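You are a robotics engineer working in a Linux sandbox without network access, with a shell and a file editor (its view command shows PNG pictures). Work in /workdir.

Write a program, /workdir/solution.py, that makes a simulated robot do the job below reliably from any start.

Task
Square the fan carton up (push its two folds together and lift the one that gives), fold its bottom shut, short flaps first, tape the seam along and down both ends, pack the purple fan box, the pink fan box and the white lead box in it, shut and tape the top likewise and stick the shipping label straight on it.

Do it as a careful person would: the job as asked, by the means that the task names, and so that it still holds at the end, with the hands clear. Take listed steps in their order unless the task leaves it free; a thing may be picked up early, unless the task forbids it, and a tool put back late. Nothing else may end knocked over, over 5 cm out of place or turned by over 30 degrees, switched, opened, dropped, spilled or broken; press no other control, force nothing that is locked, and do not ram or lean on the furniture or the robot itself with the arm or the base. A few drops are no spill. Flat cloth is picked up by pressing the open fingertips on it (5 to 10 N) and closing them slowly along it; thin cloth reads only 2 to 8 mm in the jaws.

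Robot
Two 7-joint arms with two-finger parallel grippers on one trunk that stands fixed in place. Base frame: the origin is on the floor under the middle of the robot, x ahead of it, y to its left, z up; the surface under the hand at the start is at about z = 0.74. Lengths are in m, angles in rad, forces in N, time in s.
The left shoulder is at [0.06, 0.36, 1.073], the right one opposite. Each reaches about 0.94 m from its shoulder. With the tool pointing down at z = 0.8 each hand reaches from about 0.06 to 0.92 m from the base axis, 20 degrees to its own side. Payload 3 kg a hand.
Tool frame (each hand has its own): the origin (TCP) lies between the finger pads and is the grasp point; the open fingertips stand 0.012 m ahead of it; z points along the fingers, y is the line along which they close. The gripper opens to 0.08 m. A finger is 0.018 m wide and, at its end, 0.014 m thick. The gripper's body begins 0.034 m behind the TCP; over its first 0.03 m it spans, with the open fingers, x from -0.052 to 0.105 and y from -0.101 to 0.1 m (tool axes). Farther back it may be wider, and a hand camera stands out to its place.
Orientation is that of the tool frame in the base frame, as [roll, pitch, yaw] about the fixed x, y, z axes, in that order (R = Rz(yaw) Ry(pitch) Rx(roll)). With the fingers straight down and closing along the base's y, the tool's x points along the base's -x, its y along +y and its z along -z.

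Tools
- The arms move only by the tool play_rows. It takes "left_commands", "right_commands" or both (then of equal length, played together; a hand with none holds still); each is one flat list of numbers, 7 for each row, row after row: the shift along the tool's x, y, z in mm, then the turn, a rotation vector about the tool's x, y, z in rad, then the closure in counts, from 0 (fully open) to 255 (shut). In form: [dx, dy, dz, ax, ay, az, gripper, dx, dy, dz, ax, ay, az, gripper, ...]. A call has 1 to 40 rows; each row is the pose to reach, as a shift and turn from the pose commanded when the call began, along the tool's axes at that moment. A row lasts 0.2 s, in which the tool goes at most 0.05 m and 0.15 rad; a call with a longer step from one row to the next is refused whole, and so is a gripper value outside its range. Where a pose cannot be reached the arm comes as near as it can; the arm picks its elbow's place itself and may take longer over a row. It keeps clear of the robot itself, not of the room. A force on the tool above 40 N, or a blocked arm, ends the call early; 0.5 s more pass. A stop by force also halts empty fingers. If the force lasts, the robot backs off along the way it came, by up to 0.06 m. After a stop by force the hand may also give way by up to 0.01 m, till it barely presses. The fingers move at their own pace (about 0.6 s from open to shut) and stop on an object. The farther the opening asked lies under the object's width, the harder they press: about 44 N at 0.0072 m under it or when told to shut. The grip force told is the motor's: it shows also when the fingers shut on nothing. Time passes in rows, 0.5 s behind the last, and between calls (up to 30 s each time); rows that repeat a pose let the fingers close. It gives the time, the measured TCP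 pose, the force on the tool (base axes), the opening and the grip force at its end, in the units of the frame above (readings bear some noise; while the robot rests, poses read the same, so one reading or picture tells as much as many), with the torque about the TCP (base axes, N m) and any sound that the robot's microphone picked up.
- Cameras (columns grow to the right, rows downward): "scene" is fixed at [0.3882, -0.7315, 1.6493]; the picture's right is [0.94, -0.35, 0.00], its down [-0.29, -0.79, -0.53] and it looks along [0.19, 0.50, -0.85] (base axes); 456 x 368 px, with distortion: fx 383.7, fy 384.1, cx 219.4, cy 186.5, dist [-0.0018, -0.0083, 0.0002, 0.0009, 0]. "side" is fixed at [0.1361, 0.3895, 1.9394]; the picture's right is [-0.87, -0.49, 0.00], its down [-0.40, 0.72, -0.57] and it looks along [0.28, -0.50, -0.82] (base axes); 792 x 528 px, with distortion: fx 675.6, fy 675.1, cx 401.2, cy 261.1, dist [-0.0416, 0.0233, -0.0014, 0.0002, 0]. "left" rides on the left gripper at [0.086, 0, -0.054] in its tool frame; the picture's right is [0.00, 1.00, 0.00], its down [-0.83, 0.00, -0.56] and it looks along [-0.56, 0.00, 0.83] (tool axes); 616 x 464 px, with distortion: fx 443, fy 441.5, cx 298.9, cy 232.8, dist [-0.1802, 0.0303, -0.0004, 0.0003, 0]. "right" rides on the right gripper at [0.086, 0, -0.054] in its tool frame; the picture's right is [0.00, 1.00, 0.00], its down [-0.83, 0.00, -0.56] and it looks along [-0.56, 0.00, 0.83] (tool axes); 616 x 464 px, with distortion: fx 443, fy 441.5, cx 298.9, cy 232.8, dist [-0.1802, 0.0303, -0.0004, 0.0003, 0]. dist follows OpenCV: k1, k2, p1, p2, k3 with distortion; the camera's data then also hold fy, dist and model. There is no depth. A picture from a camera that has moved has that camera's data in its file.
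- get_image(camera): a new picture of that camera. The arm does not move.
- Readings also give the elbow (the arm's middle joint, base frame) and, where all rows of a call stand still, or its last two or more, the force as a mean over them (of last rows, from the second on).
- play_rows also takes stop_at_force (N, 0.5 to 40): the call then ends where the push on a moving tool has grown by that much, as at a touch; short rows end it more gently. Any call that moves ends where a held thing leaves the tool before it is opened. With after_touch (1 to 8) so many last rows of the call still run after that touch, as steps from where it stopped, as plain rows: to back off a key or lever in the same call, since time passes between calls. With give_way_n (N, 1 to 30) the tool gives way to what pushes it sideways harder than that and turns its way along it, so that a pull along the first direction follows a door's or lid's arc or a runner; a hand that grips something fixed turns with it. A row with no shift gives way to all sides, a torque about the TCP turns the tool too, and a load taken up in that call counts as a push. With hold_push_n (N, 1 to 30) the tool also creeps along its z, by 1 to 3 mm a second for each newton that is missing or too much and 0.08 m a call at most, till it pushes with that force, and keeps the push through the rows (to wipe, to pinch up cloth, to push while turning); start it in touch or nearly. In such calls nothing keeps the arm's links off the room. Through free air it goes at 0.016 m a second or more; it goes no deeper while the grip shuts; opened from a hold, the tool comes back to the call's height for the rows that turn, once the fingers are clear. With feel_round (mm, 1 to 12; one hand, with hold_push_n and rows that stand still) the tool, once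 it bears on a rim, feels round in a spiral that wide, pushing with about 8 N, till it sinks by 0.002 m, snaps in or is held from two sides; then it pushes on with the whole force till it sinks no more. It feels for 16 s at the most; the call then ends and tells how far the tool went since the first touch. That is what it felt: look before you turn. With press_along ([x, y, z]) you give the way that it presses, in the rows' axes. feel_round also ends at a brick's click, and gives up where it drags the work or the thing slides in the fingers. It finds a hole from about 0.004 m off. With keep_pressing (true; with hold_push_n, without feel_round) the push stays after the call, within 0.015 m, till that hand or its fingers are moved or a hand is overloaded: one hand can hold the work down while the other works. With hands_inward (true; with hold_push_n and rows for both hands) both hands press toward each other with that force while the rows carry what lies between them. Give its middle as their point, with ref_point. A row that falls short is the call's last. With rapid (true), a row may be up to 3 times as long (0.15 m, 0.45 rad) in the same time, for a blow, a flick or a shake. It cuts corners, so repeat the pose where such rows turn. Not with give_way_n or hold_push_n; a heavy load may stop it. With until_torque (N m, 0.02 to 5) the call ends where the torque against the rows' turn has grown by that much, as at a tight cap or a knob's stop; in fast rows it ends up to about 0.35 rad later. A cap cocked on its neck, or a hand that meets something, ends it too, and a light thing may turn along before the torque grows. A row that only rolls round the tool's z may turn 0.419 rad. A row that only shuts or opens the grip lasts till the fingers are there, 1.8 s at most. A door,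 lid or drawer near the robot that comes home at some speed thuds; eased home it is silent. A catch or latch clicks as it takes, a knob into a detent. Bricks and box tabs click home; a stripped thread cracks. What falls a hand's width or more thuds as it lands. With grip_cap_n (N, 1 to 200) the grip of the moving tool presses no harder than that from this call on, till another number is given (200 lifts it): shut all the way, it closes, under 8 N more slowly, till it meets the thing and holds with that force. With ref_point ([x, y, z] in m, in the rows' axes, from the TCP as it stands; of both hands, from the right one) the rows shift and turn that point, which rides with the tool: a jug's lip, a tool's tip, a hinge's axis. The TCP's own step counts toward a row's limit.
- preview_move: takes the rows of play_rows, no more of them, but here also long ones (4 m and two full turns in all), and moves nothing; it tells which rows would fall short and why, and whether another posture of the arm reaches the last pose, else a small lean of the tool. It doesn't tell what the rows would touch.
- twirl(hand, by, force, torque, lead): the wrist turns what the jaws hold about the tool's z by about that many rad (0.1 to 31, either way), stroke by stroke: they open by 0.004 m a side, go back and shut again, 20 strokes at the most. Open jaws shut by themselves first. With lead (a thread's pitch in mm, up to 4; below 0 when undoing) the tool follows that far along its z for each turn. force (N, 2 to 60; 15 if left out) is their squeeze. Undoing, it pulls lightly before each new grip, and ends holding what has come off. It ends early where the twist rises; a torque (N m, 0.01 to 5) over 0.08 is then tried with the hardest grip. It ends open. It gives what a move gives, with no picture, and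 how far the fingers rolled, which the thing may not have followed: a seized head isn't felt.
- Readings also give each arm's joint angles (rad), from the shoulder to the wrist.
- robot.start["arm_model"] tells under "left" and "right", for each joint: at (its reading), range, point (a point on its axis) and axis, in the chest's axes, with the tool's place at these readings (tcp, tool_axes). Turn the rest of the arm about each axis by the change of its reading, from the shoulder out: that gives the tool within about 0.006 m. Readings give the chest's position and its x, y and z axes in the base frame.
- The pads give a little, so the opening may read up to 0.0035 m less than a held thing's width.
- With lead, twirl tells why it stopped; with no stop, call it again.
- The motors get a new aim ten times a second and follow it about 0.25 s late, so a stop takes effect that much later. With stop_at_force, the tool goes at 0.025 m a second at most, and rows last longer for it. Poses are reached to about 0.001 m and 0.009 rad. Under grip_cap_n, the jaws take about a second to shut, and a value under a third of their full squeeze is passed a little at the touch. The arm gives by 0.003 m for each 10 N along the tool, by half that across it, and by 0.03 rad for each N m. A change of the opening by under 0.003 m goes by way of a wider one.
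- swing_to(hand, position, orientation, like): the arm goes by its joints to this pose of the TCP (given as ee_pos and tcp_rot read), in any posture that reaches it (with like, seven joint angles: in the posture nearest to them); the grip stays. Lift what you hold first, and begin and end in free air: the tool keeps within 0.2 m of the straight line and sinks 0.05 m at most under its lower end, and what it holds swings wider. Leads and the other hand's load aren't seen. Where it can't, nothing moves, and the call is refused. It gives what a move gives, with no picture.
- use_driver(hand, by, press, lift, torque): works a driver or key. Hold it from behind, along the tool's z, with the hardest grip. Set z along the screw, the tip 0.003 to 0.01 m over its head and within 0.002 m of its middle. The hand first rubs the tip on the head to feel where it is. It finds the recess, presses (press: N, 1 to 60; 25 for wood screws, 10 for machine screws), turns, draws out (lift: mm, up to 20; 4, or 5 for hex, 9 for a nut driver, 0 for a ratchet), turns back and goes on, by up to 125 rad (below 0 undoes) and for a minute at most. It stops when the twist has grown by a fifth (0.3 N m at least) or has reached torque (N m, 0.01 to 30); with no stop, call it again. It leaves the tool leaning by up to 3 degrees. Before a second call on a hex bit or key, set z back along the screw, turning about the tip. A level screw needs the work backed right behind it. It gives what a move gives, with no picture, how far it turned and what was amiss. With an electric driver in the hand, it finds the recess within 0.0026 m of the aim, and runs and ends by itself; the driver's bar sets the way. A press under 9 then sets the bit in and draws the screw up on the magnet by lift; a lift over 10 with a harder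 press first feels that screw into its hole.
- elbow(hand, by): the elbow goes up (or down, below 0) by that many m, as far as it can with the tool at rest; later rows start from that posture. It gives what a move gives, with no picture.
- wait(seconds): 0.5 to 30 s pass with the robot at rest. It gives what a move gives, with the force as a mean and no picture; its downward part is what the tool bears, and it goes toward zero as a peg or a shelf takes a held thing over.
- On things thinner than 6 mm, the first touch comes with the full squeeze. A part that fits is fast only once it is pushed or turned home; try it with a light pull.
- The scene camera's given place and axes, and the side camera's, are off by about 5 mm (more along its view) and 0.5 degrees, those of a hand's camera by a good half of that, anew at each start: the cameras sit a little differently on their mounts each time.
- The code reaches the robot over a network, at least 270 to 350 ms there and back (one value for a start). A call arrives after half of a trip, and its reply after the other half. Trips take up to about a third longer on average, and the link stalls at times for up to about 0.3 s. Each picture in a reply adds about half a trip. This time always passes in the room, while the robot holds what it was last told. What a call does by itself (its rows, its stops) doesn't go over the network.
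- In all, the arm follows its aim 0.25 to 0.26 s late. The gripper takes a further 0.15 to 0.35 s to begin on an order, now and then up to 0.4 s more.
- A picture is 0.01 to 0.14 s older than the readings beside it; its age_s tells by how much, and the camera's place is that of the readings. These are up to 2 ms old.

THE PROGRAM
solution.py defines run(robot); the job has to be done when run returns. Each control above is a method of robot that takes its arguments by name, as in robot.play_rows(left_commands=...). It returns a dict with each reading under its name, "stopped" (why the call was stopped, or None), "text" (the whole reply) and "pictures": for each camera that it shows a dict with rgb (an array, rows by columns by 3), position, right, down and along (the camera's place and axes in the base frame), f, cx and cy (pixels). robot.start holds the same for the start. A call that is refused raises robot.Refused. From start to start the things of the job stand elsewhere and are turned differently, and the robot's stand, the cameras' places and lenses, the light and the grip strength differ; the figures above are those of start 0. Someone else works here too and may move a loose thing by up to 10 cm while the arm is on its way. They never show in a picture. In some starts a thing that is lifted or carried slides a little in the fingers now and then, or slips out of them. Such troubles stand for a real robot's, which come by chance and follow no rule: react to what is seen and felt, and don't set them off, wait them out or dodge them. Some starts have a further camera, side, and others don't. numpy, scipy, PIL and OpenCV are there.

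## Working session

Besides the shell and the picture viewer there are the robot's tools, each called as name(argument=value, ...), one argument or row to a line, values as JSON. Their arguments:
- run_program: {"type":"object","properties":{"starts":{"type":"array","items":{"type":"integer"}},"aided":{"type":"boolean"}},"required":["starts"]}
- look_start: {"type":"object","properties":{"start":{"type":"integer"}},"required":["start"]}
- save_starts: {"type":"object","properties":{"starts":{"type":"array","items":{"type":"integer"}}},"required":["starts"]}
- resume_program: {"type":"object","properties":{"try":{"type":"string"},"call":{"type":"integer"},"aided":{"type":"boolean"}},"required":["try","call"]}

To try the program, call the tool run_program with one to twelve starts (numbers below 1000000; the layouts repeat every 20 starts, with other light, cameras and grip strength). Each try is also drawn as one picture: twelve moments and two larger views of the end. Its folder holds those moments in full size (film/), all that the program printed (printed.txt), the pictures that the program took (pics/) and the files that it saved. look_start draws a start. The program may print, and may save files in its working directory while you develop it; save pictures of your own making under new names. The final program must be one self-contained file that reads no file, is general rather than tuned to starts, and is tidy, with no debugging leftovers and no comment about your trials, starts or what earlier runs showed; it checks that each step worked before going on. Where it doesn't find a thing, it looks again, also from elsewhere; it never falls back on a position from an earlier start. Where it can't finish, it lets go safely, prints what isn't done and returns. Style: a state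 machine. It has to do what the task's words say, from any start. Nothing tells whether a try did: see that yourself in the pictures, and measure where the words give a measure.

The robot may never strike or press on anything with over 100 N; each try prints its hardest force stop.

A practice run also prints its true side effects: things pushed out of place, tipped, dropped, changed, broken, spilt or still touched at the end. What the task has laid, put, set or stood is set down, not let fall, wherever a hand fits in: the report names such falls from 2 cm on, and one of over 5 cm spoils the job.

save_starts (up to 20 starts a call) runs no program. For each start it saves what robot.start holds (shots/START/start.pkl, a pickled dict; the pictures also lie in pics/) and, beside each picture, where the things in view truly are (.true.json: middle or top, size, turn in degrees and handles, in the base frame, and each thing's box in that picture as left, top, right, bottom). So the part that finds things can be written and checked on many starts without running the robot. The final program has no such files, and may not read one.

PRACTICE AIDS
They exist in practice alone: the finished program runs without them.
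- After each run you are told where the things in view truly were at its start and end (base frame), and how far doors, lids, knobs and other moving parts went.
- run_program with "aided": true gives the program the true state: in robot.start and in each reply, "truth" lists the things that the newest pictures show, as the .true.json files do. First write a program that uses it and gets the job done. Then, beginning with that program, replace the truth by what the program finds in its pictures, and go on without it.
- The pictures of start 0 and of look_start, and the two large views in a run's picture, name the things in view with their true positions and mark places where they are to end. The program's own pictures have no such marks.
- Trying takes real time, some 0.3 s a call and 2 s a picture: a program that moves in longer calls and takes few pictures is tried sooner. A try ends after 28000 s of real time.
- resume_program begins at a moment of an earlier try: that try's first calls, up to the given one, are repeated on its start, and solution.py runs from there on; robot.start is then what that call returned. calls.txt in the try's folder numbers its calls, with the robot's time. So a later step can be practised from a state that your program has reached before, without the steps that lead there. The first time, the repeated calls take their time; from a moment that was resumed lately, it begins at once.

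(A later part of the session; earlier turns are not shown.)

run_program(
  starts=[200,201,202,203,205,206,208,212,213,215,214,217],
)

```text
start 200: the program ran to its end; ended at 1202 s after 492 calls; force stops 0; side effects: none; picture: runs/055_start200/film.png
truly, at the start (base frame, m): fan carton middle [0.548, -0.27, 0.742], turned -90.0 degrees; purple fan box middle [0.485, -0.012, 0.778], turned -90.0 degrees; fan carton inside top [0.503, -0.27, 0.843], turned -90.0 degrees; pink fan box middle [0.553, 0.087, 0.778], turned 94.0 degrees; white lead box middle [0.498, -0.091, 0.76], turned -89.0 degrees; shipping label middle [0.668, -0.04, 0.815], turned -90.0 degrees; label feeder middle [0.694, -0.04, 0.777], turned -90.0 degrees; fan carton back wall middle [0.548, -0.47, 0.753], turned to 178.0 degrees (shut 90.0, open 0.0); fan carton back bottom flap middle [0.447, -0.47, 0.753], turned to 0.0 degrees (shut 90.0, open 0.0); red scrap tray middle [0.648, 0.275, 0.755], turned -90.0 degrees; fan carton left wall middle [0.548, -0.25, 0.749], turned to 2.0 degrees (shut 90.0, open 0.0); fan carton left bottom flap middle [0.451, -0.25, 0.749], turned to 0.0 degrees (shut 90.0, open 0.0); fan carton front bottom flap middle [0.447, -0.27, 0.742], turned to 0.0 degrees (shut 90.0, open 0.0); fan carton back top flap middle [0.649, -0.47, 0.753], turned to 0.0 degrees (shut 90.0, open 0.0); fan carton left top flap middle [0.645, -0.25, 0.749], turned to 0.0 degrees (shut 90.0, open 0.0); fan carton front top flap middle [0.649, -0.27, 0.742], turned to 0.0 degrees (shut 90.0, open 0.0)
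truly, at the end (base frame, m): fan carton middle [0.495, -0.167, 0.792], turned 17.0 degrees; purple fan box middle [0.616, -0.242, 0.785], turned 17.0 degrees; fan carton inside top [0.526, -0.264, 0.748], turned 17.0 degrees; pink fan box middle [0.442, -0.288, 0.785], turned 18.0 degrees; white lead box middle [0.529, -0.264, 0.763], turned 20.0 degrees; shipping label middle [0.502, -0.218, 0.845], turned -73.0 degrees; fan carton back top flap middle [0.547, -0.311, 0.843], turned to 89.7 degrees (shut 90.0, open 0.0); fan carton left top flap middle [0.461, -0.284, 0.839], turned to 89.8 degrees (shut 90.0, open 0.0); fan carton front top flap middle [0.511, -0.216, 0.843], turned to 90.0 degrees (shut 90.0, open 0.0); fan carton right top flap middle [0.597, -0.244, 0.839], turned to 89.8 degrees (shut 90.0, open 0.0); fan carton back wall middle [0.562, -0.36, 0.792], turned to 91.8 degrees (shut 90.0, open 0.0); fan carton left wall middle [0.413, -0.3, 0.792], turned to 88.2 degrees (shut 90.0, open 0.0)
truly, parts that move: fan carton back wall turns from 90 (shut) to 0 (open) degrees: 178 at the start, 45 to 178 on the way, 91.8 at the end; fan carton back bottom flap turns from 90 (shut) to 0 (open) degrees: 0 at the start, -15.7 to 90.2 on the way, 90 at the end; fan carton left wall turns from 90 (shut) to 0 (open) degrees: 2 at the start, 2 to 135 on the way, 88.2 at the end; fan carton left bottom flap turns from 90 (shut) to 0 (open) degrees: 0 at the start, 0 to 95.9 on the way, 89.8 at the end; fan carton front bottom flap turns from 90 (shut) to 0 (open) degrees: 0 at the start, 0 to 90.2 on the way, 90 at the end; fan carton back top flap turns from 90 (shut) to 0 (open) degrees: 0 at the start, -18.6 to 90.2 on the way, 89.7 at the end; fan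 carton left top flap turns from 90 (shut) to 0 (open) degrees: 0 at the start, 0 to 96.6 on the way, 89.8 at the end; fan carton front top flap turns from 90 (shut) to 0 (open) degrees: 0 at the start, -0.9 to 90.2 on the way, 90 at the end
#110    pivot -0.6
#181    taped True
#227    inside True
#257    inside True
#295    inside True
#363    pivot -0.6
#430    taped True
#492    label_on 1.905809990637323
#492 All done.

start 201: the program ran to its end; ended at 1260 s after 531 calls; force stops 0; side effects: none; picture: runs/055_start201/film.png
truly, at the start (base frame, m): fan carton middle [0.39, -0.078, 0.742], turned -78.0 degrees; purple fan box middle [0.338, 0.208, 0.778], turned -99.0 degrees; fan carton inside top [0.346, -0.087, 0.844], turned -78.0 degrees; pink fan box middle [0.422, 0.315, 0.778], turned -102.0 degrees; white lead box middle [0.312, 0.112, 0.76], turned -103.0 degrees; shipping label middle [0.54, 0.139, 0.815], turned -84.0 degrees; leaflet middle [0.73, -0.244, 0.873], turned -87.0 degrees; label feeder middle [0.566, 0.142, 0.777], turned -84.0 degrees; fan carton back top flap middle [0.531, -0.252, 0.753], turned to 0.0 degrees (shut 90.0, open 0.0); red scrap tray middle [0.498, 0.475, 0.755], turned -90.0 degrees; fan carton back wall middle [0.432, -0.273, 0.753], turned to 178.0 degrees (shut 90.0, open 0.0); fan carton front top flap middle [0.489, -0.057, 0.742], turned to 0.0 degrees (shut 90.0, open 0.0); fan carton left top flap middle [0.481, -0.038, 0.749], turned to 0.0 degrees (shut 90.0, open 0.0); new impeller middle [0.373, 0.515, 0.752], turned -90.0 degrees; fan carton left wall middle [0.386, -0.058, 0.749], turned to 2.0 degrees (shut 90.0, open 0.0); fan carton back bottom flap middle [0.333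, -0.295, 0.753], turned to 0.0 degrees (shut 90.0, open 0.0)
truly, at the end (base frame, m): fan carton middle [0.409, -0.017, 0.792], turned 0.0 degrees; purple fan box middle [0.5, -0.118, 0.785], turned -179.0 degrees; fan carton inside top [0.408, -0.119, 0.748], turned 0.0 degrees; pink fan box middle [0.322, -0.12, 0.785], turned 3.0 degrees; white lead box middle [0.412, -0.119, 0.763], turned -178.0 degrees; shipping label middle [0.401, -0.07, 0.846], turned -91.0 degrees; fan carton back top flap middle [0.414, -0.17, 0.843], turned to 89.6 degrees (shut 90.0, open 0.0); fan carton front top flap middle [0.408, -0.068, 0.843], turned to 90.0 degrees (shut 90.0, open 0.0); fan carton left top flap middle [0.34, -0.117, 0.839], turned to 89.8 degrees (shut 90.0, open 0.0); fan carton right top flap middle [0.483, -0.121, 0.839], turned to 89.8 degrees (shut 90.0, open 0.0); fan carton back wall middle [0.414, -0.221, 0.792], turned to 91.9 degrees (shut 90.0, open 0.0); fan carton left wall middle [0.29, -0.119, 0.792], turned to 88.1 degrees (shut 90.0, open 0.0)
truly, parts that move: fan carton back top flap turns from 90 (shut) to 0 (open) degrees: 0 at the start, -17.3 to 90.2 on the way, 89.6 at the end; fan carton back wall turns from 90 (shut) to 0 (open) degrees: 178 at the start, 45 to 178 on the way, 91.9 at the end; fan carton front top flap turns from 90 (shut) to 0 (open) degrees: 0 at the start, -1.8 to 90.2 on the way, 90 at the end; fan carton left top flap turns from 90 (shut) to 0 (open) degrees: 0 at the start, 0 to 97.8 on the way, 89.8 at the end; fan carton left wall turns from 90 (shut) to 0 (open) degrees: 2 at the start, 2 to 135 on the way, 88.1 at the end; fan carton back bottom flap turns from 90 (shut) to 0 (open) degrees: 0 at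 the start, -17.9 to 90.2 on the way, 90 at the end; fan carton right wall turns from 90 (shut) to 0 (open) degrees: 2 at the start, 2 to 135 on the way, 88.1 at the end; fan carton right top flap turns from 90 (shut) to 0 (open) degrees: -0 at the start, -0 to 95.9 on the way, 89.8 at the end
#120    pivot -0.4
#197    taped True
#265    inside True
#295    inside True
#317    inside True
#383    pivot -0.7
#455    taped True
#531    label_on -0.17448693906834478
#531 All done.

start 202: the program ran to its end; ended at 1207 s after 511 calls; force stops 0; side effects: none; picture: runs/055_start202/film.png
truly, at the start (base frame, m): fan carton middle [0.561, -0.196, 0.742], turned -98.0 degrees; purple fan box middle [0.531, 0.086, 0.778], turned -92.0 degrees; fan carton inside top [0.517, -0.19, 0.843], turned -98.0 degrees; pink fan box middle [0.547, 0.26, 0.778], turned 10.0 degrees; white lead box middle [0.593, 0.004, 0.76], turned -83.0 degrees; shipping label middle [0.721, 0.049, 0.815], turned -94.0 degrees; fan carton back wall middle [0.533, -0.394, 0.753], turned to 178.0 degrees (shut 90.0, open 0.0); fan carton back top flap middle [0.633, -0.408, 0.753], turned to 0.0 degrees (shut 90.0, open 0.0); fan carton back bottom flap middle [0.432, -0.38, 0.753], turned to 0.0 degrees (shut 90.0, open 0.0); fan carton front top flap middle [0.661, -0.21, 0.742], turned to 0.0 degrees (shut 90.0, open 0.0); fan carton left wall middle [0.564, -0.176, 0.749], turned to 2.0 degrees (shut 90.0, open 0.0); fan carton left top flap middle [0.66, -0.19, 0.749], turned to 0.0 degrees (shut 90.0, open 0.0); label feeder middle [0.747, 0.047, 0.777], turned -94.0 degrees; red scrap tray middle [0.698, 0.375, 0.755], turned -90.0 degrees; fan carton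 front bottom flap middle [0.461, -0.182, 0.742], turned to 0.0 degrees (shut 90.0, open 0.0); fan carton left bottom flap middle [0.467, -0.162, 0.749], turned to 0.0 degrees (shut 90.0, open 0.0)
truly, at the end (base frame, m): fan carton middle [0.5, -0.049, 0.792], turned 22.0 degrees; fan carton inside top [0.538, -0.144, 0.748], turned 22.0 degrees; pink fan box middle [0.454, -0.17, 0.785], turned 21.0 degrees; shipping label middle [0.511, -0.1, 0.845], turned -69.0 degrees; fan carton front top flap middle [0.519, -0.096, 0.843], turned to 90.0 degrees (shut 90.0, open 0.0); fan carton back top flap middle [0.562, -0.189, 0.843], turned to 89.6 degrees (shut 90.0, open 0.0); fan carton left top flap middle [0.474, -0.167, 0.839], turned to 89.8 degrees (shut 90.0, open 0.0); fan carton right top flap middle [0.607, -0.118, 0.839], turned to 89.8 degrees (shut 90.0, open 0.0); fan carton back wall middle [0.581, -0.236, 0.792], turned to 91.8 degrees (shut 90.0, open 0.0); fan carton left wall middle [0.427, -0.187, 0.792], turned to 88.2 degrees (shut 90.0, open 0.0)
truly, parts that move: fan carton back wall turns from 90 (shut) to 0 (open) degrees: 178 at the start, 45 to 178 on the way, 91.8 at the end; fan carton back top flap turns from 90 (shut) to 0 (open) degrees: 0 at the start, -17.9 to 90.2 on the way, 89.6 at the end; fan carton back bottom flap turns from 90 (shut) to 0 (open) degrees: 0 at the start, -19.6 to 90.2 on the way, 90 at the end; fan carton front top flap turns from 90 (shut) to 0 (open) degrees: 0 at the start, -0.6 to 90.2 on the way, 90 at the end; fan carton left wall turns from 90 (shut) to 0 (open) degrees: 2 at the start, 2 to 135 on the way, 88.2 at the end; fan carton left top flap turns from 90 (shut) to 0 (open) degrees: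 0 at the start, 0 to 94.9 on the way, 89.8 at the end; fan carton front bottom flap turns from 90 (shut) to 0 (open) degrees: 0 at the start, -0.8 to 90.2 on the way, 90 at the end; fan carton left bottom flap turns from 90 (shut) to 0 (open) degrees: 0 at the start, 0 to 96.9 on the way, 89.8 at the end
#123    pivot -0.6
#190    taped True
#251    inside True
#281    inside True
#303    inside True
#370    pivot 4.5
#447    taped True
#511    label_on -1.7543259180319808
#511 All done.

start 203: the program ran to its end; ended at 1228 s after 520 calls; force stops 0; side effects: none; picture: runs/055_start203/film.png
truly, at the start (base frame, m): fan carton middle [0.481, -0.304, 0.742], turned -78.0 degrees; purple fan box middle [0.434, -0.041, 0.778], turned -99.0 degrees; fan carton inside top [0.438, -0.314, 0.843], turned -78.0 degrees; pink fan box middle [0.426, 0.122, 0.778], turned -111.0 degrees; white lead box middle [0.53, -0.129, 0.76], turned 94.0 degrees; shipping label middle [0.602, -0.013, 0.815], turned -91.0 degrees; fan carton left wall middle [0.477, -0.285, 0.749], turned to 2.0 degrees (shut 90.0, open 0.0); fan carton left bottom flap middle [0.382, -0.306, 0.749], turned to 0.0 degrees (shut 90.0, open 0.0); fan carton left top flap middle [0.572, -0.264, 0.749], turned to 0.0 degrees (shut 90.0, open 0.0); fan carton back wall middle [0.524, -0.5, 0.753], turned to 178.0 degrees (shut 90.0, open 0.0); fan carton front bottom flap middle [0.382, -0.326, 0.742], turned to 0.0 degrees (shut 90.0, open 0.0); fan carton front top flap middle [0.58, -0.283, 0.742], turned to 0.0 degrees (shut 90.0, open 0.0); fan carton back bottom flap middle [0.425, -0.521, 0.753], turned to 0.0 degrees (shut 90.0, open 0.0); fan carton back top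 flap middle [0.623, -0.478, 0.753], turned to 0.0 degrees (shut 90.0, open 0.0); fan carton right bottom flap middle [0.433, -0.54, 0.745], turned to -0.0 degrees (shut 90.0, open 0.0)
truly, at the end (base frame, m): fan carton middle [0.459, -0.107, 0.792], turned 0.0 degrees; purple fan box middle [0.551, -0.203, 0.785], turned -178.0 degrees; fan carton inside top [0.459, -0.209, 0.748], turned 0.0 degrees; pink fan box middle [0.374, -0.206, 0.785], turned 178.0 degrees; white lead box middle [0.462, -0.205, 0.763], turned -179.0 degrees; shipping label middle [0.452, -0.16, 0.845], turned -91.0 degrees; fan carton back top flap middle [0.465, -0.26, 0.843], turned to 89.6 degrees (shut 90.0, open 0.0); fan carton front top flap middle [0.459, -0.158, 0.843], turned to 90.0 degrees (shut 90.0, open 0.0); fan carton left top flap middle [0.391, -0.207, 0.839], turned to 89.8 degrees (shut 90.0, open 0.0); fan carton right top flap middle [0.533, -0.211, 0.839], turned to 89.8 degrees (shut 90.0, open 0.0); fan carton back wall middle [0.464, -0.311, 0.792], turned to 91.8 degrees (shut 90.0, open 0.0); fan carton left wall middle [0.34, -0.209, 0.792], turned to 88.2 degrees (shut 90.0, open 0.0)
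truly, parts that move: fan carton left wall turns from 90 (shut) to 0 (open) degrees: 2 at the start, 2 to 135 on the way, 88.2 at the end; fan carton left bottom flap turns from 90 (shut) to 0 (open) degrees: 0 at the start, 0 to 95.6 on the way, 89.8 at the end; fan carton left top flap turns from 90 (shut) to 0 (open) degrees: 0 at the start, -0.1 to 96.9 on the way, 89.8 at the end; fan carton back wall turns from 90 (shut) to 0 (open) degrees: 178 at the start, 45 to 178 on the way, 91.8 at the end; fan carton front bottom flap turns from 90 (shut) to 0 (open) degrees: 0 at the start, 0 to 90.2 on the way, 90 at the end; fan carton front top flap turns from 90 (shut) to 0 (open) degrees: 0 at the start, -0.7 to 90.2 on the way, 90 at the end; fan carton back bottom flap turns from 90 (shut) to 0 (open) degrees: 0 at the start, -18 to 90.2 on the way, 90 at the end; fan carton back top flap turns from 90 (shut) to 0 (open) degrees: 0 at the start, -16.4 to 90.2 on the way, 89.6 at the end
#120    pivot -1.4
#191    taped True
#252    inside True
#282    inside True
#304    inside True
#372    pivot -1.7
#443    taped True
#520    label_on 0.3376361106206218
#520 All done.

start 205: the program ran to its end; ended at 1214 s after 504 calls; force stops 0; side effects: none; picture: runs/055_start205/film.png
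truly, at the start (base frame, m): fan carton middle [0.448, -0.17, 0.742], turned -90.0 degrees; purple fan box middle [0.385, 0.088, 0.778], turned -90.0 degrees; fan carton inside top [0.403, -0.17, 0.843], turned -90.0 degrees; pink fan box middle [0.342, 0.25, 0.778], turned -66.0 degrees; white lead box middle [0.398, 0.009, 0.76], turned -89.0 degrees; shipping label middle [0.568, 0.06, 0.815], turned -90.0 degrees; fan carton back top flap middle [0.549, -0.37, 0.753], turned to 0.0 degrees (shut 90.0, open 0.0); label feeder middle [0.594, 0.06, 0.777], turned -90.0 degrees; fan carton back wall middle [0.448, -0.37, 0.753], turned to 178.0 degrees (shut 90.0, open 0.0); fan carton right top flap middle [0.545, -0.39, 0.745], turned to -0.0 degrees (shut 90.0, open 0.0); fan carton right wall middle [0.448, -0.39, 0.745], turned to 2.0 degrees (shut 90.0, open 0.0); leaflet middle [0.787, -0.29, 0.873], turned -90.0 degrees; red scrap tray middle [0.548, 0.375, 0.755], turned -90.0 degrees; fan carton front top flap middle [0.549, -0.17, 0.742], turned to 0.0 degrees (shut 90.0, open 0.0); fan carton back bottom flap middle [0.347, -0.37, 0.753], turned to 0.0 degrees (shut 90.0, open 0.0); fan carton left top flap middle [0.545, -0.15, 0.749], turned to 0.0 degrees (shut 90.0, open 0.0)
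truly, at the end (base frame, m): fan carton middle [0.454, -0.068, 0.792], turned 0.0 degrees; purple fan box middle [0.547, -0.167, 0.785], turned -178.0 degrees; fan carton inside top [0.454, -0.169, 0.748], turned 0.0 degrees; white lead box middle [0.458, -0.169, 0.765], turned 2.0 degrees; shipping label middle [0.446, -0.122, 0.846], turned -90.0 degrees; fan carton back top flap middle [0.46, -0.221, 0.843], turned to 89.6 degrees (shut 90.0, open 0.0); fan carton front top flap middle [0.454, -0.118, 0.843], turned to 90.0 degrees (shut 90.0, open 0.0); fan carton left top flap middle [0.386, -0.168, 0.839], turned to 89.8 degrees (shut 90.0, open 0.0); fan carton right top flap middle [0.528, -0.171, 0.839], turned to 89.8 degrees (shut 90.0, open 0.0); fan carton back wall middle [0.46, -0.271, 0.792], turned to 91.8 degrees (shut 90.0, open 0.0); fan carton left wall middle [0.335, -0.17, 0.792], turned to 88.2 degrees (shut 90.0, open 0.0)
truly, parts that move: fan carton back top flap turns from 90 (shut) to 0 (open) degrees: 0 at the start, -16.8 to 90.2 on the way, 89.6 at the end; fan carton back wall turns from 90 (shut) to 0 (open) degrees: 178 at the start, 45 to 178 on the way, 91.8 at the end; fan carton right top flap turns from 90 (shut) to 0 (open) degrees: -0 at the start, -0.7 to 95.7 on the way, 89.8 at the end; fan carton right wall turns from 90 (shut) to 0 (open) degrees: 2 at the start, 2 to 135 on the way, 88.2 at the end; fan carton front top flap turns from 90 (shut) to 0 (open) degrees: 0 at the start, -0.8 to 90.2 on the way, 90 at the end; fan carton back bottom flap turns from 90 (shut) to 0 (open) degrees: 0 at the start, -20.8 to 90.2 on the way, 90 at the end; fan carton left top flap turns from 90 (shut) to 0 (open) degrees: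 0 at the start, 0 to 97.2 on the way, 89.8 at the end; fan carton right bottom flap turns from 90 (shut) to 0 (open) degrees: -0 at the start, -0 to 98.3 on the way, 89.8 at the end
#108    pivot -1.0
#177    taped True
#238    inside True
#268    inside True
#290    inside True
#358    pivot -0.4
#427    taped True
#504    label_on 0.28212883308191294
#504 All done.

start 206: the program ran to its end; ended at 1232 s after 509 calls; force stops 0; side effects: none; picture: runs/055_start206/film.png
truly, at the start (base frame, m): fan carton middle [0.466, -0.114, 0.742], turned -80.0 degrees; purple fan box middle [0.504, 0.168, 0.778], turned -97.0 degrees; fan carton inside top [0.422, -0.122, 0.843], turned -80.0 degrees; pink fan box middle [0.569, 0.271, 0.778], turned 77.0 degrees; white lead box middle [0.448, 0.082, 0.76], turned -79.0 degrees; shipping label middle [0.679, 0.138, 0.815], turned -103.0 degrees; label feeder middle [0.704, 0.132, 0.777], turned -103.0 degrees; red scrap tray middle [0.648, 0.425, 0.755], turned -90.0 degrees; fan carton left top flap middle [0.558, -0.077, 0.749], turned to 0.0 degrees (shut 90.0, open 0.0); fan carton back top flap middle [0.601, -0.292, 0.753], turned to 0.0 degrees (shut 90.0, open 0.0); fan carton front top flap middle [0.566, -0.096, 0.742], turned to 0.0 degrees (shut 90.0, open 0.0); fan carton left wall middle [0.462, -0.094, 0.749], turned to 2.0 degrees (shut 90.0, open 0.0); fan carton back wall middle [0.502, -0.31, 0.753], turned to 178.0 degrees (shut 90.0, open 0.0); new impeller middle [0.523, 0.465, 0.752], turned -90.0 degrees; leaflet middle [0.853, -0.303, 0.873], turned -93.0 degrees; fan carton left bottom flap middle [0.367, -0.111, 0.749], turned to 0.0 degrees (shut 90.0, open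 0.0)
truly, at the end (base frame, m): fan carton middle [0.483, -0.049, 0.792], turned 25.0 degrees; purple fan box middle [0.606, -0.096, 0.785], turned 28.0 degrees; fan carton inside top [0.525, -0.141, 0.748], turned 25.0 degrees; pink fan box middle [0.446, -0.174, 0.785], turned -154.0 degrees; white lead box middle [0.527, -0.138, 0.763], turned 26.0 degrees; shipping label middle [0.502, -0.099, 0.845], turned -65.0 degrees; fan carton front top flap middle [0.504, -0.095, 0.843], turned to 90.1 degrees (shut 90.0, open 0.0); fan carton back top flap middle [0.551, -0.185, 0.843], turned to 89.6 degrees (shut 90.0, open 0.0); fan carton left top flap middle [0.462, -0.169, 0.839], turned to 89.8 degrees (shut 90.0, open 0.0); fan carton right top flap middle [0.593, -0.112, 0.839], turned to 89.8 degrees (shut 90.0, open 0.0); fan carton back wall middle [0.572, -0.232, 0.792], turned to 91.7 degrees (shut 90.0, open 0.0); fan carton left wall middle [0.417, -0.191, 0.792], turned to 88.3 degrees (shut 90.0, open 0.0)
truly, parts that move: fan carton left top flap turns from 90 (shut) to 0 (open) degrees: 0 at the start, 0 to 94.2 on the way, 89.8 at the end; fan carton back top flap turns from 90 (shut) to 0 (open) degrees: 0 at the start, -16.3 to 90.2 on the way, 89.6 at the end; fan carton front top flap turns from 90 (shut) to 0 (open) degrees: 0 at the start, -1.2 to 90.2 on the way, 90.1 at the end; fan carton left wall turns from 90 (shut) to 0 (open) degrees: 2 at the start, 2 to 135 on the way, 88.3 at the end; fan carton back wall turns from 90 (shut) to 0 (open) degrees: 178 at the start, 45 to 178 on the way, 91.7 at the end; fan carton left bottom flap turns from 90 (shut) to 0 (open) degrees: 0 at the start, 0 to 96.6 on the way, 89.8 at the end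; fan carton back bottom flap turns from 90 (shut) to 0 (open) degrees: 0 at the start, -16.7 to 90.2 on the way, 90 at the end; fan carton right bottom flap turns from 90 (shut) to 0 (open) degrees: -0 at the start, -0 to 95.9 on the way, 89.8 at the end
#108    pivot -1.3
#179    taped True
#240    inside True
#270    inside True
#308    inside True
#376    pivot -1.4
#446    taped True
#509    label_on -1.5911308809894535
#509 All done.

start 208: the program ran to its end; ended at 1230 s after 522 calls; force stops 0; side effects: none; picture: runs/055_start208/film.png
truly, at the start (base frame, m): fan carton middle [0.419, -0.13, 0.742], turned -81.0 degrees; purple fan box middle [0.369, 0.127, 0.778], turned -91.0 degrees; fan carton inside top [0.375, -0.137, 0.843], turned -81.0 degrees; pink fan box middle [0.464, 0.256, 0.778], turned 61.0 degrees; white lead box middle [0.411, 0.046, 0.76], turned -81.0 degrees; shipping label middle [0.631, 0.094, 0.815], turned -115.0 degrees; label feeder middle [0.654, 0.083, 0.777], turned -115.0 degrees; fan carton back top flap middle [0.549, -0.313, 0.753], turned to 0.0 degrees (shut 90.0, open 0.0); fan carton back wall middle [0.449, -0.328, 0.753], turned to 178.0 degrees (shut 90.0, open 0.0); fan carton front top flap middle [0.519, -0.115, 0.742], turned to 0.0 degrees (shut 90.0, open 0.0); fan carton left top flap middle [0.512, -0.096, 0.749], turned to 0.0 degrees (shut 90.0, open 0.0); fan carton left wall middle [0.416, -0.11, 0.749], turned to 2.0 degrees (shut 90.0, open 0.0); fan carton back bottom flap middle [0.349, -0.343, 0.753], turned to 0.0 degrees (shut 90.0, open 0.0); leaflet middle [0.806, -0.283, 0.873], turned -90.0 degrees; fan carton left bottom flap middle [0.32, -0.125,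 0.749], turned to 0.0 degrees (shut 90.0, open 0.0); fan carton front bottom flap middle [0.319, -0.146, 0.742], turned to 0.0 degrees (shut 90.0, open 0.0)
truly, at the end (base frame, m): fan carton middle [0.458, -0.017, 0.792], turned 0.0 degrees; purple fan box middle [0.55, -0.119, 0.785], turned 1.0 degrees; fan carton inside top [0.458, -0.119, 0.748], turned 0.0 degrees; pink fan box middle [0.371, -0.117, 0.785], turned 4.0 degrees; white lead box middle [0.46, -0.116, 0.763], turned 1.0 degrees; shipping label middle [0.454, -0.067, 0.845], turned -88.0 degrees; fan carton back top flap middle [0.461, -0.17, 0.843], turned to 89.7 degrees (shut 90.0, open 0.0); fan carton front top flap middle [0.458, -0.067, 0.843], turned to 90.1 degrees (shut 90.0, open 0.0); fan carton left top flap middle [0.389, -0.118, 0.839], turned to 89.8 degrees (shut 90.0, open 0.0); fan carton right top flap middle [0.531, -0.119, 0.839], turned to 89.8 degrees (shut 90.0, open 0.0); fan carton back wall middle [0.461, -0.22, 0.792], turned to 90.9 degrees (shut 90.0, open 0.0); fan carton left wall middle [0.338, -0.119, 0.792], turned to 89.1 degrees (shut 90.0, open 0.0)
truly, parts that move: fan carton back top flap turns from 90 (shut) to 0 (open) degrees: 0 at the start, -18.8 to 90.2 on the way, 89.7 at the end; fan carton back wall turns from 90 (shut) to 0 (open) degrees: 178 at the start, 45 to 178 on the way, 90.9 at the end; fan carton front top flap turns from 90 (shut) to 0 (open) degrees: 0 at the start, -0.9 to 90.2 on the way, 90.1 at the end; fan carton left top flap turns from 90 (shut) to 0 (open) degrees: 0 at the start, 0 to 94.9 on the way, 89.8 at the end; fan carton left wall turns from 90 (shut) to 0 (open) degrees: 2 at the start, 2 to 135 on the way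, 89.1 at the end; fan carton back bottom flap turns from 90 (shut) to 0 (open) degrees: 0 at the start, -16.7 to 90.2 on the way, 90 at the end; fan carton left bottom flap turns from 90 (shut) to 0 (open) degrees: 0 at the start, 0 to 96.8 on the way, 89.8 at the end; fan carton front bottom flap turns from 90 (shut) to 0 (open) degrees: 0 at the start, 0 to 90.2 on the way, 90 at the end
#121    pivot -1.2
#190    taped True
#251    inside True
#281    inside True
#311    inside True
#378    pivot -0.4
#444    taped True
#522    label_on 3.6348631775628064
#522 All done.

start 212: the program ran to its end; ended at 1531 s after 663 calls; force stops 0; side effects: none; picture: runs/055_start212/film.png
truly, at the start (base frame, m): fan carton middle [0.52, -0.244, 0.742], turned -105.0 degrees; purple fan box middle [0.354, 0.019, 0.778], turned -9.0 degrees; fan carton inside top [0.477, -0.232, 0.843], turned -105.0 degrees; pink fan box middle [0.426, 0.227, 0.778], turned 111.0 degrees; white lead box middle [0.465, -0.022, 0.76], turned 140.0 degrees; shipping label middle [0.667, 0.005, 0.815], turned -90.0 degrees; label feeder middle [0.693, 0.006, 0.777], turned -90.0 degrees; red scrap tray middle [0.598, 0.325, 0.755], turned -90.0 degrees; fan carton left wall middle [0.526, -0.224, 0.749], turned to 2.0 degrees (shut 90.0, open 0.0); fan carton back wall middle [0.469, -0.437, 0.753], turned to 178.0 degrees (shut 90.0, open 0.0); fan carton left bottom flap middle [0.432, -0.199, 0.749], turned to 0.0 degrees (shut 90.0, open 0.0); fan carton back bottom flap middle [0.371, -0.41, 0.753], turned to 0.0 degrees (shut 90.0, open 0.0); fan carton front bottom flap middle [0.423, -0.217, 0.742], turned to 0.0 degrees (shut 90.0, open 0.0); fan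 carton left top flap middle [0.62, -0.25, 0.749], turned to 0.0 degrees (shut 90.0, open 0.0); fan carton back top flap middle [0.566, -0.463, 0.753], turned to 0.0 degrees (shut 90.0, open 0.0); fan carton front top flap middle [0.618, -0.27, 0.742], turned to 0.0 degrees (shut 90.0, open 0.0)
truly, at the end (base frame, m): fan carton middle [0.458, -0.078, 0.792], turned 0.0 degrees; purple fan box middle [0.551, -0.176, 0.785], turned 2.0 degrees; fan carton inside top [0.458, -0.18, 0.748], turned 0.0 degrees; pink fan box middle [0.373, -0.181, 0.785], turned -179.0 degrees; white lead box middle [0.461, -0.179, 0.763], turned -179.0 degrees; shipping label middle [0.449, -0.131, 0.845], turned -90.0 degrees; fan carton back top flap middle [0.464, -0.231, 0.843], turned to 89.7 degrees (shut 90.0, open 0.0); fan carton front top flap middle [0.458, -0.129, 0.843], turned to 90.1 degrees (shut 90.0, open 0.0); fan carton left top flap middle [0.39, -0.179, 0.839], turned to 89.8 degrees (shut 90.0, open 0.0); fan carton right top flap middle [0.532, -0.181, 0.839], turned to 89.8 degrees (shut 90.0, open 0.0); fan carton back wall middle [0.464, -0.282, 0.792], turned to 91.8 degrees (shut 90.0, open 0.0); fan carton left wall middle [0.339, -0.18, 0.792], turned to 88.2 degrees (shut 90.0, open 0.0)
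truly, parts that move: fan carton left wall turns from 90 (shut) to 0 (open) degrees: 2 at the start, 2 to 135 on the way, 88.2 at the end; fan carton back wall turns from 90 (shut) to 0 (open) degrees: 178 at the start, 45 to 178 on the way, 91.8 at the end; fan carton left bottom flap turns from 90 (shut) to 0 (open) degrees: 0 at the start, 0 to 96.2 on the way, 89.8 at the end; fan carton back bottom flap turns from 90 (shut) to 0 (open) degrees: 0 at the start, -16.6 to 90.2 on the way, 90 at the end; fan carton front bottom flap turns from 90 (shut) to 0 (open) degrees: 0 at the start, -0.2 to 90.2 on the way, 90 at the end; fan carton left top flap turns from 90 (shut) to 0 (open) degrees: 0 at the start, 0 to 96 on the way, 89.8 at the end; fan carton back top flap turns from 90 (shut) to 0 (open) degrees: 0 at the start, -16.6 to 90.2 on the way, 89.7 at the end; fan carton front top flap turns from 90 (shut) to 0 (open) degrees: 0 at the start, -1.1 to 90.2 on the way, 90.1 at the end
#119   start_tape failed: a move was cut short: stopped in row 1 (right hand): the held thing left the tool; the commanded pose is now the measured one
#127    gun_attitude upright
#143   fetch_gun failed: not found: gun
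#151    gun_attitude overturned
#172    gun_attitude upright
#189    pivot -1.2
#238   return_gun failed: a move was cut short: stopped in row 1 (right hand): the held thing left the tool; the commanded pose is now the measured one
#246    gun_attitude upright
#263    taped True
#320    inside True
#332   pack failed: a move was cut short: stopped in row 15 (right hand): the held thing left the tool; the commanded pose is now the measured one
#342    inside False
#376    inside True
#404   pack failed: a move was cut short: stopped in row 7 (left hand): the held thing left the tool; the commanded pose is now the measured one
#414    inside False
#452    inside True
#519    pivot 1.2
#587    taped True
#663    label_on 0.19621728649084957
#663 All done.

start 213: the program ran to its end; ended at 1233 s after 515 calls; force stops 0; side effects: none; picture: runs/055_start213/film.png
truly, at the start (base frame, m): fan carton middle [0.468, -0.225, 0.742], turned -96.0 degrees; purple fan box middle [0.412, 0.044, 0.778], turned -96.0 degrees; fan carton inside top [0.424, -0.221, 0.843], turned -96.0 degrees; pink fan box middle [0.489, 0.155, 0.778], turned -111.0 degrees; white lead box middle [0.505, -0.042, 0.76], turned -100.0 degrees; shipping label middle [0.652, -0.024, 0.815], turned -87.0 degrees; fan carton back wall middle [0.449, -0.424, 0.753], turned to 178.0 degrees (shut 90.0, open 0.0); fan carton back top flap middle [0.55, -0.434, 0.753], turned to 0.0 degrees (shut 90.0, open 0.0); label feeder middle [0.678, -0.022, 0.777], turned -87.0 degrees; fan carton back bottom flap middle [0.348, -0.414, 0.753], turned to 0.0 degrees (shut 90.0, open 0.0); fan carton left wall middle [0.47, -0.205, 0.749], turned to 2.0 degrees (shut 90.0, open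 0.0); fan carton front top flap middle [0.569, -0.235, 0.742], turned to 0.0 degrees (shut 90.0, open 0.0); fan carton left top flap middle [0.567, -0.215, 0.749], turned to 0.0 degrees (shut 90.0, open 0.0); red scrap tray middle [0.598, 0.325, 0.755], turned -90.0 degrees; fan carton front bottom flap middle [0.368, -0.215, 0.742], turned to 0.0 degrees (shut 90.0, open 0.0); fan carton left bottom flap middle [0.373, -0.196, 0.749], turned to 0.0 degrees (shut 90.0, open 0.0)
truly, at the end (base frame, m): fan carton middle [0.456, -0.117, 0.792], turned 0.0 degrees; purple fan box middle [0.549, -0.216, 0.785], turned -177.0 degrees; fan carton inside top [0.456, -0.219, 0.748], turned 0.0 degrees; pink fan box middle [0.371, -0.218, 0.785], turned -177.0 degrees; white lead box middle [0.459, -0.221, 0.763], turned 2.0 degrees; shipping label middle [0.447, -0.171, 0.845], turned -90.0 degrees; fan carton back top flap middle [0.463, -0.27, 0.843], turned to 89.6 degrees (shut 90.0, open 0.0); fan carton front top flap middle [0.456, -0.168, 0.843], turned to 90.0 degrees (shut 90.0, open 0.0); fan carton left top flap middle [0.388, -0.218, 0.839], turned to 89.8 degrees (shut 90.0, open 0.0); fan carton right top flap middle [0.531, -0.221, 0.839], turned to 89.8 degrees (shut 90.0, open 0.0); fan carton back wall middle [0.463, -0.321, 0.792], turned to 91.9 degrees (shut 90.0, open 0.0); fan carton left wall middle [0.338, -0.219, 0.792], turned to 88.1 degrees (shut 90.0, open 0.0)
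truly, parts that move: fan carton back wall turns from 90 (shut) to 0 (open) degrees: 178 at the start, 45 to 178 on the way, 91.9 at the end; fan carton back top flap turns from 90 (shut) to 0 (open) degrees: 0 at the start, -17.4 to 90.2 on the way, 89.6 at the end; fan carton back bottom flap turns from 90 (shut) to 0 (open) degrees: 0 at the start, -19.6 to 90.2 on the way, 90 at the end; fan carton left wall turns from 90 (shut) to 0 (open) degrees: 2 at the start, 2 to 135 on the way, 88.1 at the end; fan carton front top flap turns from 90 (shut) to 0 (open) degrees: 0 at the start, -1.4 to 90.2 on the way, 90 at the end; fan carton left top flap turns from 90 (shut) to 0 (open) degrees: 0 at the start, 0 to 95.5 on the way, 89.8 at the end; fan carton front bottom flap turns from 90 (shut) to 0 (open) degrees: 0 at the start, -0.3 to 90.2 on the way, 90 at the end; fan carton left bottom flap turns from 90 (shut) to 0 (open) degrees: 0 at the start, 0 to 96.3 on the way, 89.8 at the end
#123    pivot -0.9
#193    taped True
#254    inside True
#284    inside True
#306    inside True
#373    pivot -1.2
#439    taped True
#515    label_on 0.235665050714573
#515 All done.

start 215: the program ran to its end; ended at 1766 s after 759 calls; force stops 1, the hardest at 45 N; side effects: none; picture: runs/055_start215/film.png
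truly, at the start (base frame, m): fan carton middle [0.498, -0.17, 0.742], turned -90.0 degrees; purple fan box middle [0.435, 0.088, 0.778], turned -90.0 degrees; fan carton inside top [0.453, -0.17, 0.843], turned -90.0 degrees; pink fan box middle [0.517, 0.217, 0.778], turned -98.0 degrees; white lead box middle [0.495, -0.009, 0.76], turned 96.0 degrees; shipping label middle [0.618, 0.06, 0.815], turned -90.0 degrees; fan carton back wall middle [0.498, -0.37, 0.753], turned to 178.0 degrees (shut 90.0, open 0.0); fan carton back top flap middle [0.599, -0.37, 0.753], turned to 0.0 degrees (shut 90.0, open 0.0); fan carton left wall middle [0.498, -0.15, 0.749], turned to 2.0 degrees (shut 90.0, open 0.0); fan carton left top flap middle [0.595, -0.15, 0.749], turned to 0.0 degrees (shut 90.0, open 0.0); fan carton front top flap middle [0.599, -0.17, 0.742], turned to 0.0 degrees (shut 90.0, open 0.0); label feeder middle [0.644, 0.06, 0.777], turned -90.0 degrees; red scrap tray middle [0.598, 0.375, 0.755], turned -90.0 degrees; fan carton back bottom flap middle [0.397, -0.37, 0.753], turned to 0.0 degrees (shut 90.0, open 0.0); fan carton left bottom flap middle [0.401, -0.15, 0.749], turned to 0.0 degrees (shut 90.0, open 0.0); fan carton front bottom flap middle [0.397, -0.17, 0.742], turned to 0.0 degrees (shut 90.0, open 0.0)
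truly, at the end (base frame, m): fan carton middle [0.46, -0.088, 0.792], turned 0.0 degrees; fan carton inside top [0.459, -0.19, 0.748], turned 0.0 degrees; white lead box middle [0.462, -0.188, 0.763], turned -180.0 degrees; shipping label middle [0.455, -0.142, 0.845], turned -91.0 degrees; fan carton back top flap middle [0.463, -0.241, 0.844], turned to 89.1 degrees (shut 90.0, open 0.0); fan carton front top flap middle [0.46, -0.139, 0.843], turned to 90.0 degrees (shut 90.0, open 0.0); fan carton left top flap middle [0.39, -0.189, 0.839], turned to 89.8 degrees (shut 90.0, open 0.0); fan carton right top flap middle [0.533, -0.191, 0.839], turned to 89.8 degrees (shut 90.0, open 0.0); fan carton back wall middle [0.463, -0.292, 0.792], turned to 91.2 degrees (shut 90.0, open 0.0); fan carton left wall middle [0.34, -0.19, 0.792], turned to 88.8 degrees (shut 90.0, open 0.0)
truly, parts that move: fan carton back wall turns from 90 (shut) to 0 (open) degrees: 178 at the start, 45 to 178 on the way, 91.2 at the end; fan carton back top flap turns from 90 (shut) to 0 (open) degrees: 0 at the start, -17 to 90.2 on the way, 89.1 at the end; fan carton left wall turns from 90 (shut) to 0 (open) degrees: 2 at the start, 2 to 135 on the way, 88.8 at the end; fan carton left top flap turns from 90 (shut) to 0 (open) degrees: 0 at the start, 0 to 94.6 on the way, 89.8 at the end; fan carton front top flap turns from 90 (shut) to 0 (open) degrees: 0 at the start, -1 to 90.2 on the way, 90 at the end; fan carton back bottom flap turns from 90 (shut) to 0 (open) degrees: 0 at the start, -16.9 to 90.2 on the way, 90 at the end; fan carton left bottom flap turns from 90 (shut) to 0 (open) degrees: 0 at the start, 0 to 95.2 on the way, 89.8 at the end; fan carton front bottom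 flap turns from 90 (shut) to 0 (open) degrees: 0 at the start, -0.3 to 90.2 on the way, 90 at the end
#122    pivot -7.8
#147   start_tape failed: the tape did not take
#152   let_go failed: a swing was cut short: stopped (right hand): the held thing left the tool; the commanded pose is now the measured one
#160    gun_attitude upright
#179   start_tape failed: a move was cut short: stopped in row 9 (right hand): the held thing left the tool; the commanded pose is now the measured one
#187    gun_attitude upright
#212    pivot -0.2
#290    taped True
#351    inside True
#381    inside True
#403    inside True
#465   start_tape failed: a move was cut short: stopped in row 8 (right hand): the held thing left the tool; the commanded pose is now the measured one
#473    gun_attitude upright
#489   fetch_gun failed: not found: gun
#497    gun_attitude overturned
#518    gun_attitude upright
#535    pivot 0.3
#577   end_tape failed: a move was cut short: stopped in row 4 (right hand): the force on the tool passed its limit at 45 N (the readings are from after the stop); the commanded pose is now the measured one
#595    gun_attitude upright
#612    pivot -0.2
#683    taped True
#759    label_on 0.2134626773598427
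#759 All done.

start 214: the program ran to its end; ended at 1324 s after 538 calls; force stops 0; side effects: none; picture: runs/055_start214/film.png
truly, at the start (base frame, m): fan carton middle [0.398, -0.17, 0.742], turned -90.0 degrees; purple fan box middle [0.335, 0.088, 0.778], turned -90.0 degrees; fan carton inside top [0.353, -0.17, 0.843], turned -90.0 degrees; pink fan box middle [0.308, 0.227, 0.778], turned 166.0 degrees; white lead box middle [0.348, 0.009, 0.76], turned -89.0 degrees; shipping label middle [0.518, 0.06, 0.815], turned -90.0 degrees; label feeder middle [0.544, 0.06, 0.777], turned -90.0 degrees; leaflet middle [0.737, -0.29, 0.873], turned -90.0 degrees; fan carton back top flap middle [0.499, -0.37, 0.753], turned to 0.0 degrees (shut 90.0, open 0.0); red scrap tray middle [0.498, 0.375, 0.755], turned -90.0 degrees; fan carton right top flap middle [0.495, -0.39, 0.745], turned to -0.0 degrees (shut 90.0, open 0.0); fan carton back wall middle [0.398, -0.37, 0.753], turned to 178.0 degrees (shut 90.0, open 0.0); fan carton front top flap middle [0.499, -0.17, 0.742], turned to 0.0 degrees (shut 90.0, open 0.0); fan carton left top flap middle [0.495, -0.15, 0.749], turned to 0.0 degrees (shut 90.0, open 0.0)
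truly, at the end (base frame, m): fan carton middle [0.405, -0.071, 0.792], turned 0.0 degrees; purple fan box middle [0.496, -0.17, 0.785], turned -176.0 degrees; fan carton inside top [0.405, -0.173, 0.748], turned 0.0 degrees; pink fan box middle [0.318, -0.171, 0.785], turned -179.0 degrees; white lead box middle [0.407, -0.17, 0.763], turned -178.0 degrees; shipping label middle [0.398, -0.123, 0.845], turned -91.0 degrees; fan carton back top flap middle [0.409, -0.224, 0.843], turned to 89.6 degrees (shut 90.0, open 0.0); fan carton front top flap middle [0.405, -0.122, 0.843], turned to 90.0 degrees (shut 90.0, open 0.0); fan carton left top flap middle [0.336, -0.172, 0.839], turned to 89.8 degrees (shut 90.0, open 0.0); fan carton right top flap middle [0.478, -0.174, 0.839], turned to 89.8 degrees (shut 90.0, open 0.0); fan carton back wall middle [0.409, -0.275, 0.792], turned to 91.4 degrees (shut 90.0, open 0.0); fan carton left wall middle [0.285, -0.173, 0.792], turned to 88.6 degrees (shut 90.0, open 0.0)
truly, parts that move: fan carton back top flap turns from 90 (shut) to 0 (open) degrees: 0 at the start, -16.1 to 90.2 on the way, 89.6 at the end; fan carton right top flap turns from 90 (shut) to 0 (open) degrees: -0 at the start, -1.2 to 96.2 on the way, 89.8 at the end; fan carton back wall turns from 90 (shut) to 0 (open) degrees: 178 at the start, 45 to 178 on the way, 91.4 at the end; fan carton front top flap turns from 90 (shut) to 0 (open) degrees: 0 at the start, -0.9 to 90.2 on the way, 90 at the end; fan carton left top flap turns from 90 (shut) to 0 (open) degrees: 0 at the start, -0.3 to 98 on the way, 89.8 at the end; fan carton back bottom flap turns from 90 (shut) to 0 (open) degrees: 0 at the start, -20.1 to 90.2 on the way, 90 at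 the end; fan carton right bottom flap turns from 90 (shut) to 0 (open) degrees: -0 at the start, -0 to 96.4 on the way, 89.8 at the end; fan carton left wall turns from 90 (shut) to 0 (open) degrees: 2 at the start, 2 to 135 on the way, 88.6 at the end
#122    pivot -1.0
#194    taped True
#255    inside True
#285    inside True
#323    inside True
#390    pivot -1.0
#462    taped True
#538    label_on 0.32727934964768224
#538 All done.

start 217: the program ran to its end; ended at 1225 s after 513 calls; force stops 0; side effects: none; picture: runs/055_start217/film.png
truly, at the start (base frame, m): fan carton middle [0.695, -0.16, 0.742], turned -83.0 degrees; purple fan box middle [0.652, 0.084, 0.778], turned -91.0 degrees; fan carton inside top [0.651, -0.165, 0.843], turned -83.0 degrees; pink fan box middle [0.638, 0.204, 0.778], turned 79.0 degrees; white lead box middle [0.663, 0.016, 0.76], turned -89.0 degrees; shipping label middle [0.828, 0.038, 0.815], turned -94.0 degrees; fan carton back bottom flap middle [0.62, -0.371, 0.753], turned to 0.0 degrees (shut 90.0, open 0.0); fan carton back wall middle [0.72, -0.358, 0.753], turned to 178.0 degrees (shut 90.0, open 0.0); fan carton front bottom flap middle [0.594, -0.172, 0.742], turned to 0.0 degrees (shut 90.0, open 0.0); fan carton left bottom flap middle [0.596, -0.152, 0.749], turned to 0.0 degrees (shut 90.0, open 0.0); new impeller middle [0.673, 0.415, 0.752], turned -90.0 degrees; fan carton left wall middle [0.692, -0.14, 0.749], turned to 2.0 degrees (shut 90.0, open 0.0); fan carton back top flap middle [0.821, -0.345, 0.753], turned to 0.0 degrees (shut 90.0, open 0.0)
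truly, at the end (base frame, m): fan carton middle [0.612, -0.046, 0.792], turned 8.0 degrees; purple fan box middle [0.719, -0.134, 0.785], turned 9.0 degrees; fan carton inside top [0.625, -0.146, 0.748], turned 8.0 degrees; pink fan box middle [0.543, -0.158, 0.785], turned -170.0 degrees; white lead box middle [0.628, -0.145, 0.763], turned 10.0 degrees; shipping label middle [0.618, -0.099, 0.845], turned -82.0 degrees; fan carton back top flap middle [0.638, -0.196, 0.843], turned to 89.5 degrees (shut 90.0, open 0.0); fan carton left top flap middle [0.557, -0.154, 0.839], turned to 89.8 degrees (shut 90.0, open 0.0); fan carton front top flap middle [0.618, -0.096, 0.843], turned to 90.0 degrees (shut 90.0, open 0.0); fan carton right top flap middle [0.699, -0.138, 0.839], turned to 89.8 degrees (shut 90.0, open 0.0); fan carton back wall middle [0.645, -0.247, 0.792], turned to 91.8 degrees (shut 90.0, open 0.0); fan carton left wall middle [0.507, -0.162, 0.792], turned to 88.2 degrees (shut 90.0, open 0.0)
truly, parts that move: fan carton back bottom flap turns from 90 (shut) to 0 (open) degrees: 0 at the start, -16.7 to 90.2 on the way, 90 at the end; fan carton back wall turns from 90 (shut) to 0 (open) degrees: 178 at the start, 45 to 178 on the way, 91.8 at the end; fan carton front bottom flap turns from 90 (shut) to 0 (open) degrees: 0 at the start, -0.3 to 90.2 on the way, 90 at the end; fan carton left bottom flap turns from 90 (shut) to 0 (open) degrees: 0 at the start, 0 to 95.4 on the way, 89.8 at the end; fan carton left wall turns from 90 (shut) to 0 (open) degrees: 2 at the start, 2 to 135 on the way, 88.2 at the end; fan carton back top flap turns from 90 (shut) to 0 (open) degrees: 0 at the start, -17.4 to 90.2 on the way, 89.5 at the end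; fan carton left top flap turns from 90 (shut) to 0 (open) degrees: 0 at the start, 0 to 95 on the way, 89.8 at the end; fan carton front top flap turns from 90 (shut) to 0 (open) degrees: 0 at the start, -0.8 to 90.2 on the way, 90 at the end
#109    pivot -0.4
#185    taped True
#231    inside True
#261    inside True
#299    inside True
#368    pivot -0.8
#448    taped True
#513    label_on -0.401318950702489
#513 All done.
```

```bash
cd /workdir && export OMP_NUM_THREADS=1 OPENBLAS_NUM_THREADS=1; cat t_tape.py | head -40; timeout 300 python3 t_tape.py $(ls runs | grep ^055)
```

```text
"""t_tape.py RUN... : profiles that taped() sees, and rectified walls -> v/tw.jpg"""
exec(open('vt.py').read()); np.set_printoptions(precision=2); ims=[]
for run in sys.argv[1:]:
    d,L=load(run); P=pics(run); idx=[i for i,(n,kw,r) in enumerate(L) if n=='get_image' and kw['camera'] in HANDS]
    f=open(d+'/finds.pkl','rb')
    while True:
        try: n,fn,name,g,(pl,s),T=pickle.load(f)
        except EOFError: break
        if name!='carton' or len(g)!=4 or L[n][1]['where'][-1][0]!='check_tape' or s<.62: continue
        c=Carton(*pl,RIM_UPSIDE_DOWN if T['fan carton']['centre'][2]>.84 else RIM_UPRIGHT); k=idx.index(n)
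        def prof(p,pts):
            b=p.sample(np.where(p.free>0,p.tone[...,1]-p.tone[...,0],np.nan),pts[:,None]+c.side*np.array([[-.045],[.045],[-.008],[.008]])); return b[:,:2].mean(1)-b[:,2:].mean(1)
        seam=c.point(np.linspace(-.115,.115,24)[:,None],0,LID); o='%s %d seam min %.2f'%(run,n,np.nanmax([prof(p,seam) for p in P[k-1:k+1]],0).min())
        for sg,p in zip((1,-1),P[k+1:k+3]):
            o+=' | '+' '.join('%2.0f'%(100*v) for v in prof(p,c.point(sg*OUTER_LENGTH,0,LID-np.arange(.006,.068,.006)[:,None])))
            G=c.point(sg*OUTER_LENGTH,np.arange(-.06,.06,.0008)[None,:,None],LID-np.arange(-.004,.1,.0008)[:,None,None]); q=p.project(G).astype(np.float32)
            im=cv2.remap(p.rgb[...,::-1],q[...,0],q[...,1],1); im=np.clip(im*(110/np.median(im[...,2])*1.3),0,255).astype(np.uint8); im[5::12,:6]=255; im[67,:14]=255
            cv2.putText(im,run[-3:].strip('t')+(' B' if c.rim>.15 else ' T')+(' near' if sg>0 else ' far'),(20,125),0,.4,(255,255,255)); ims.append(im)
        print(o)
while len(ims)%8: ims.append(ims[0]*0)
cv2.imwrite('v/tw.jpg',np.vstack([np.hstack(ims[i:i+8]) for i in range(0,len(ims),8)]))Traceback (most recent call last):
  File "/workdir/t_tape.py", line 10, in <module>
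    c=Carton(*pl,RIM_UPSIDE_DOWN if T['fan carton']['centre'][2]>.84 else RIM_UPRIGHT); k=idx.index(n)
                                    ~^^^^^^^^^^^^^^
KeyError: 'fan carton'
```

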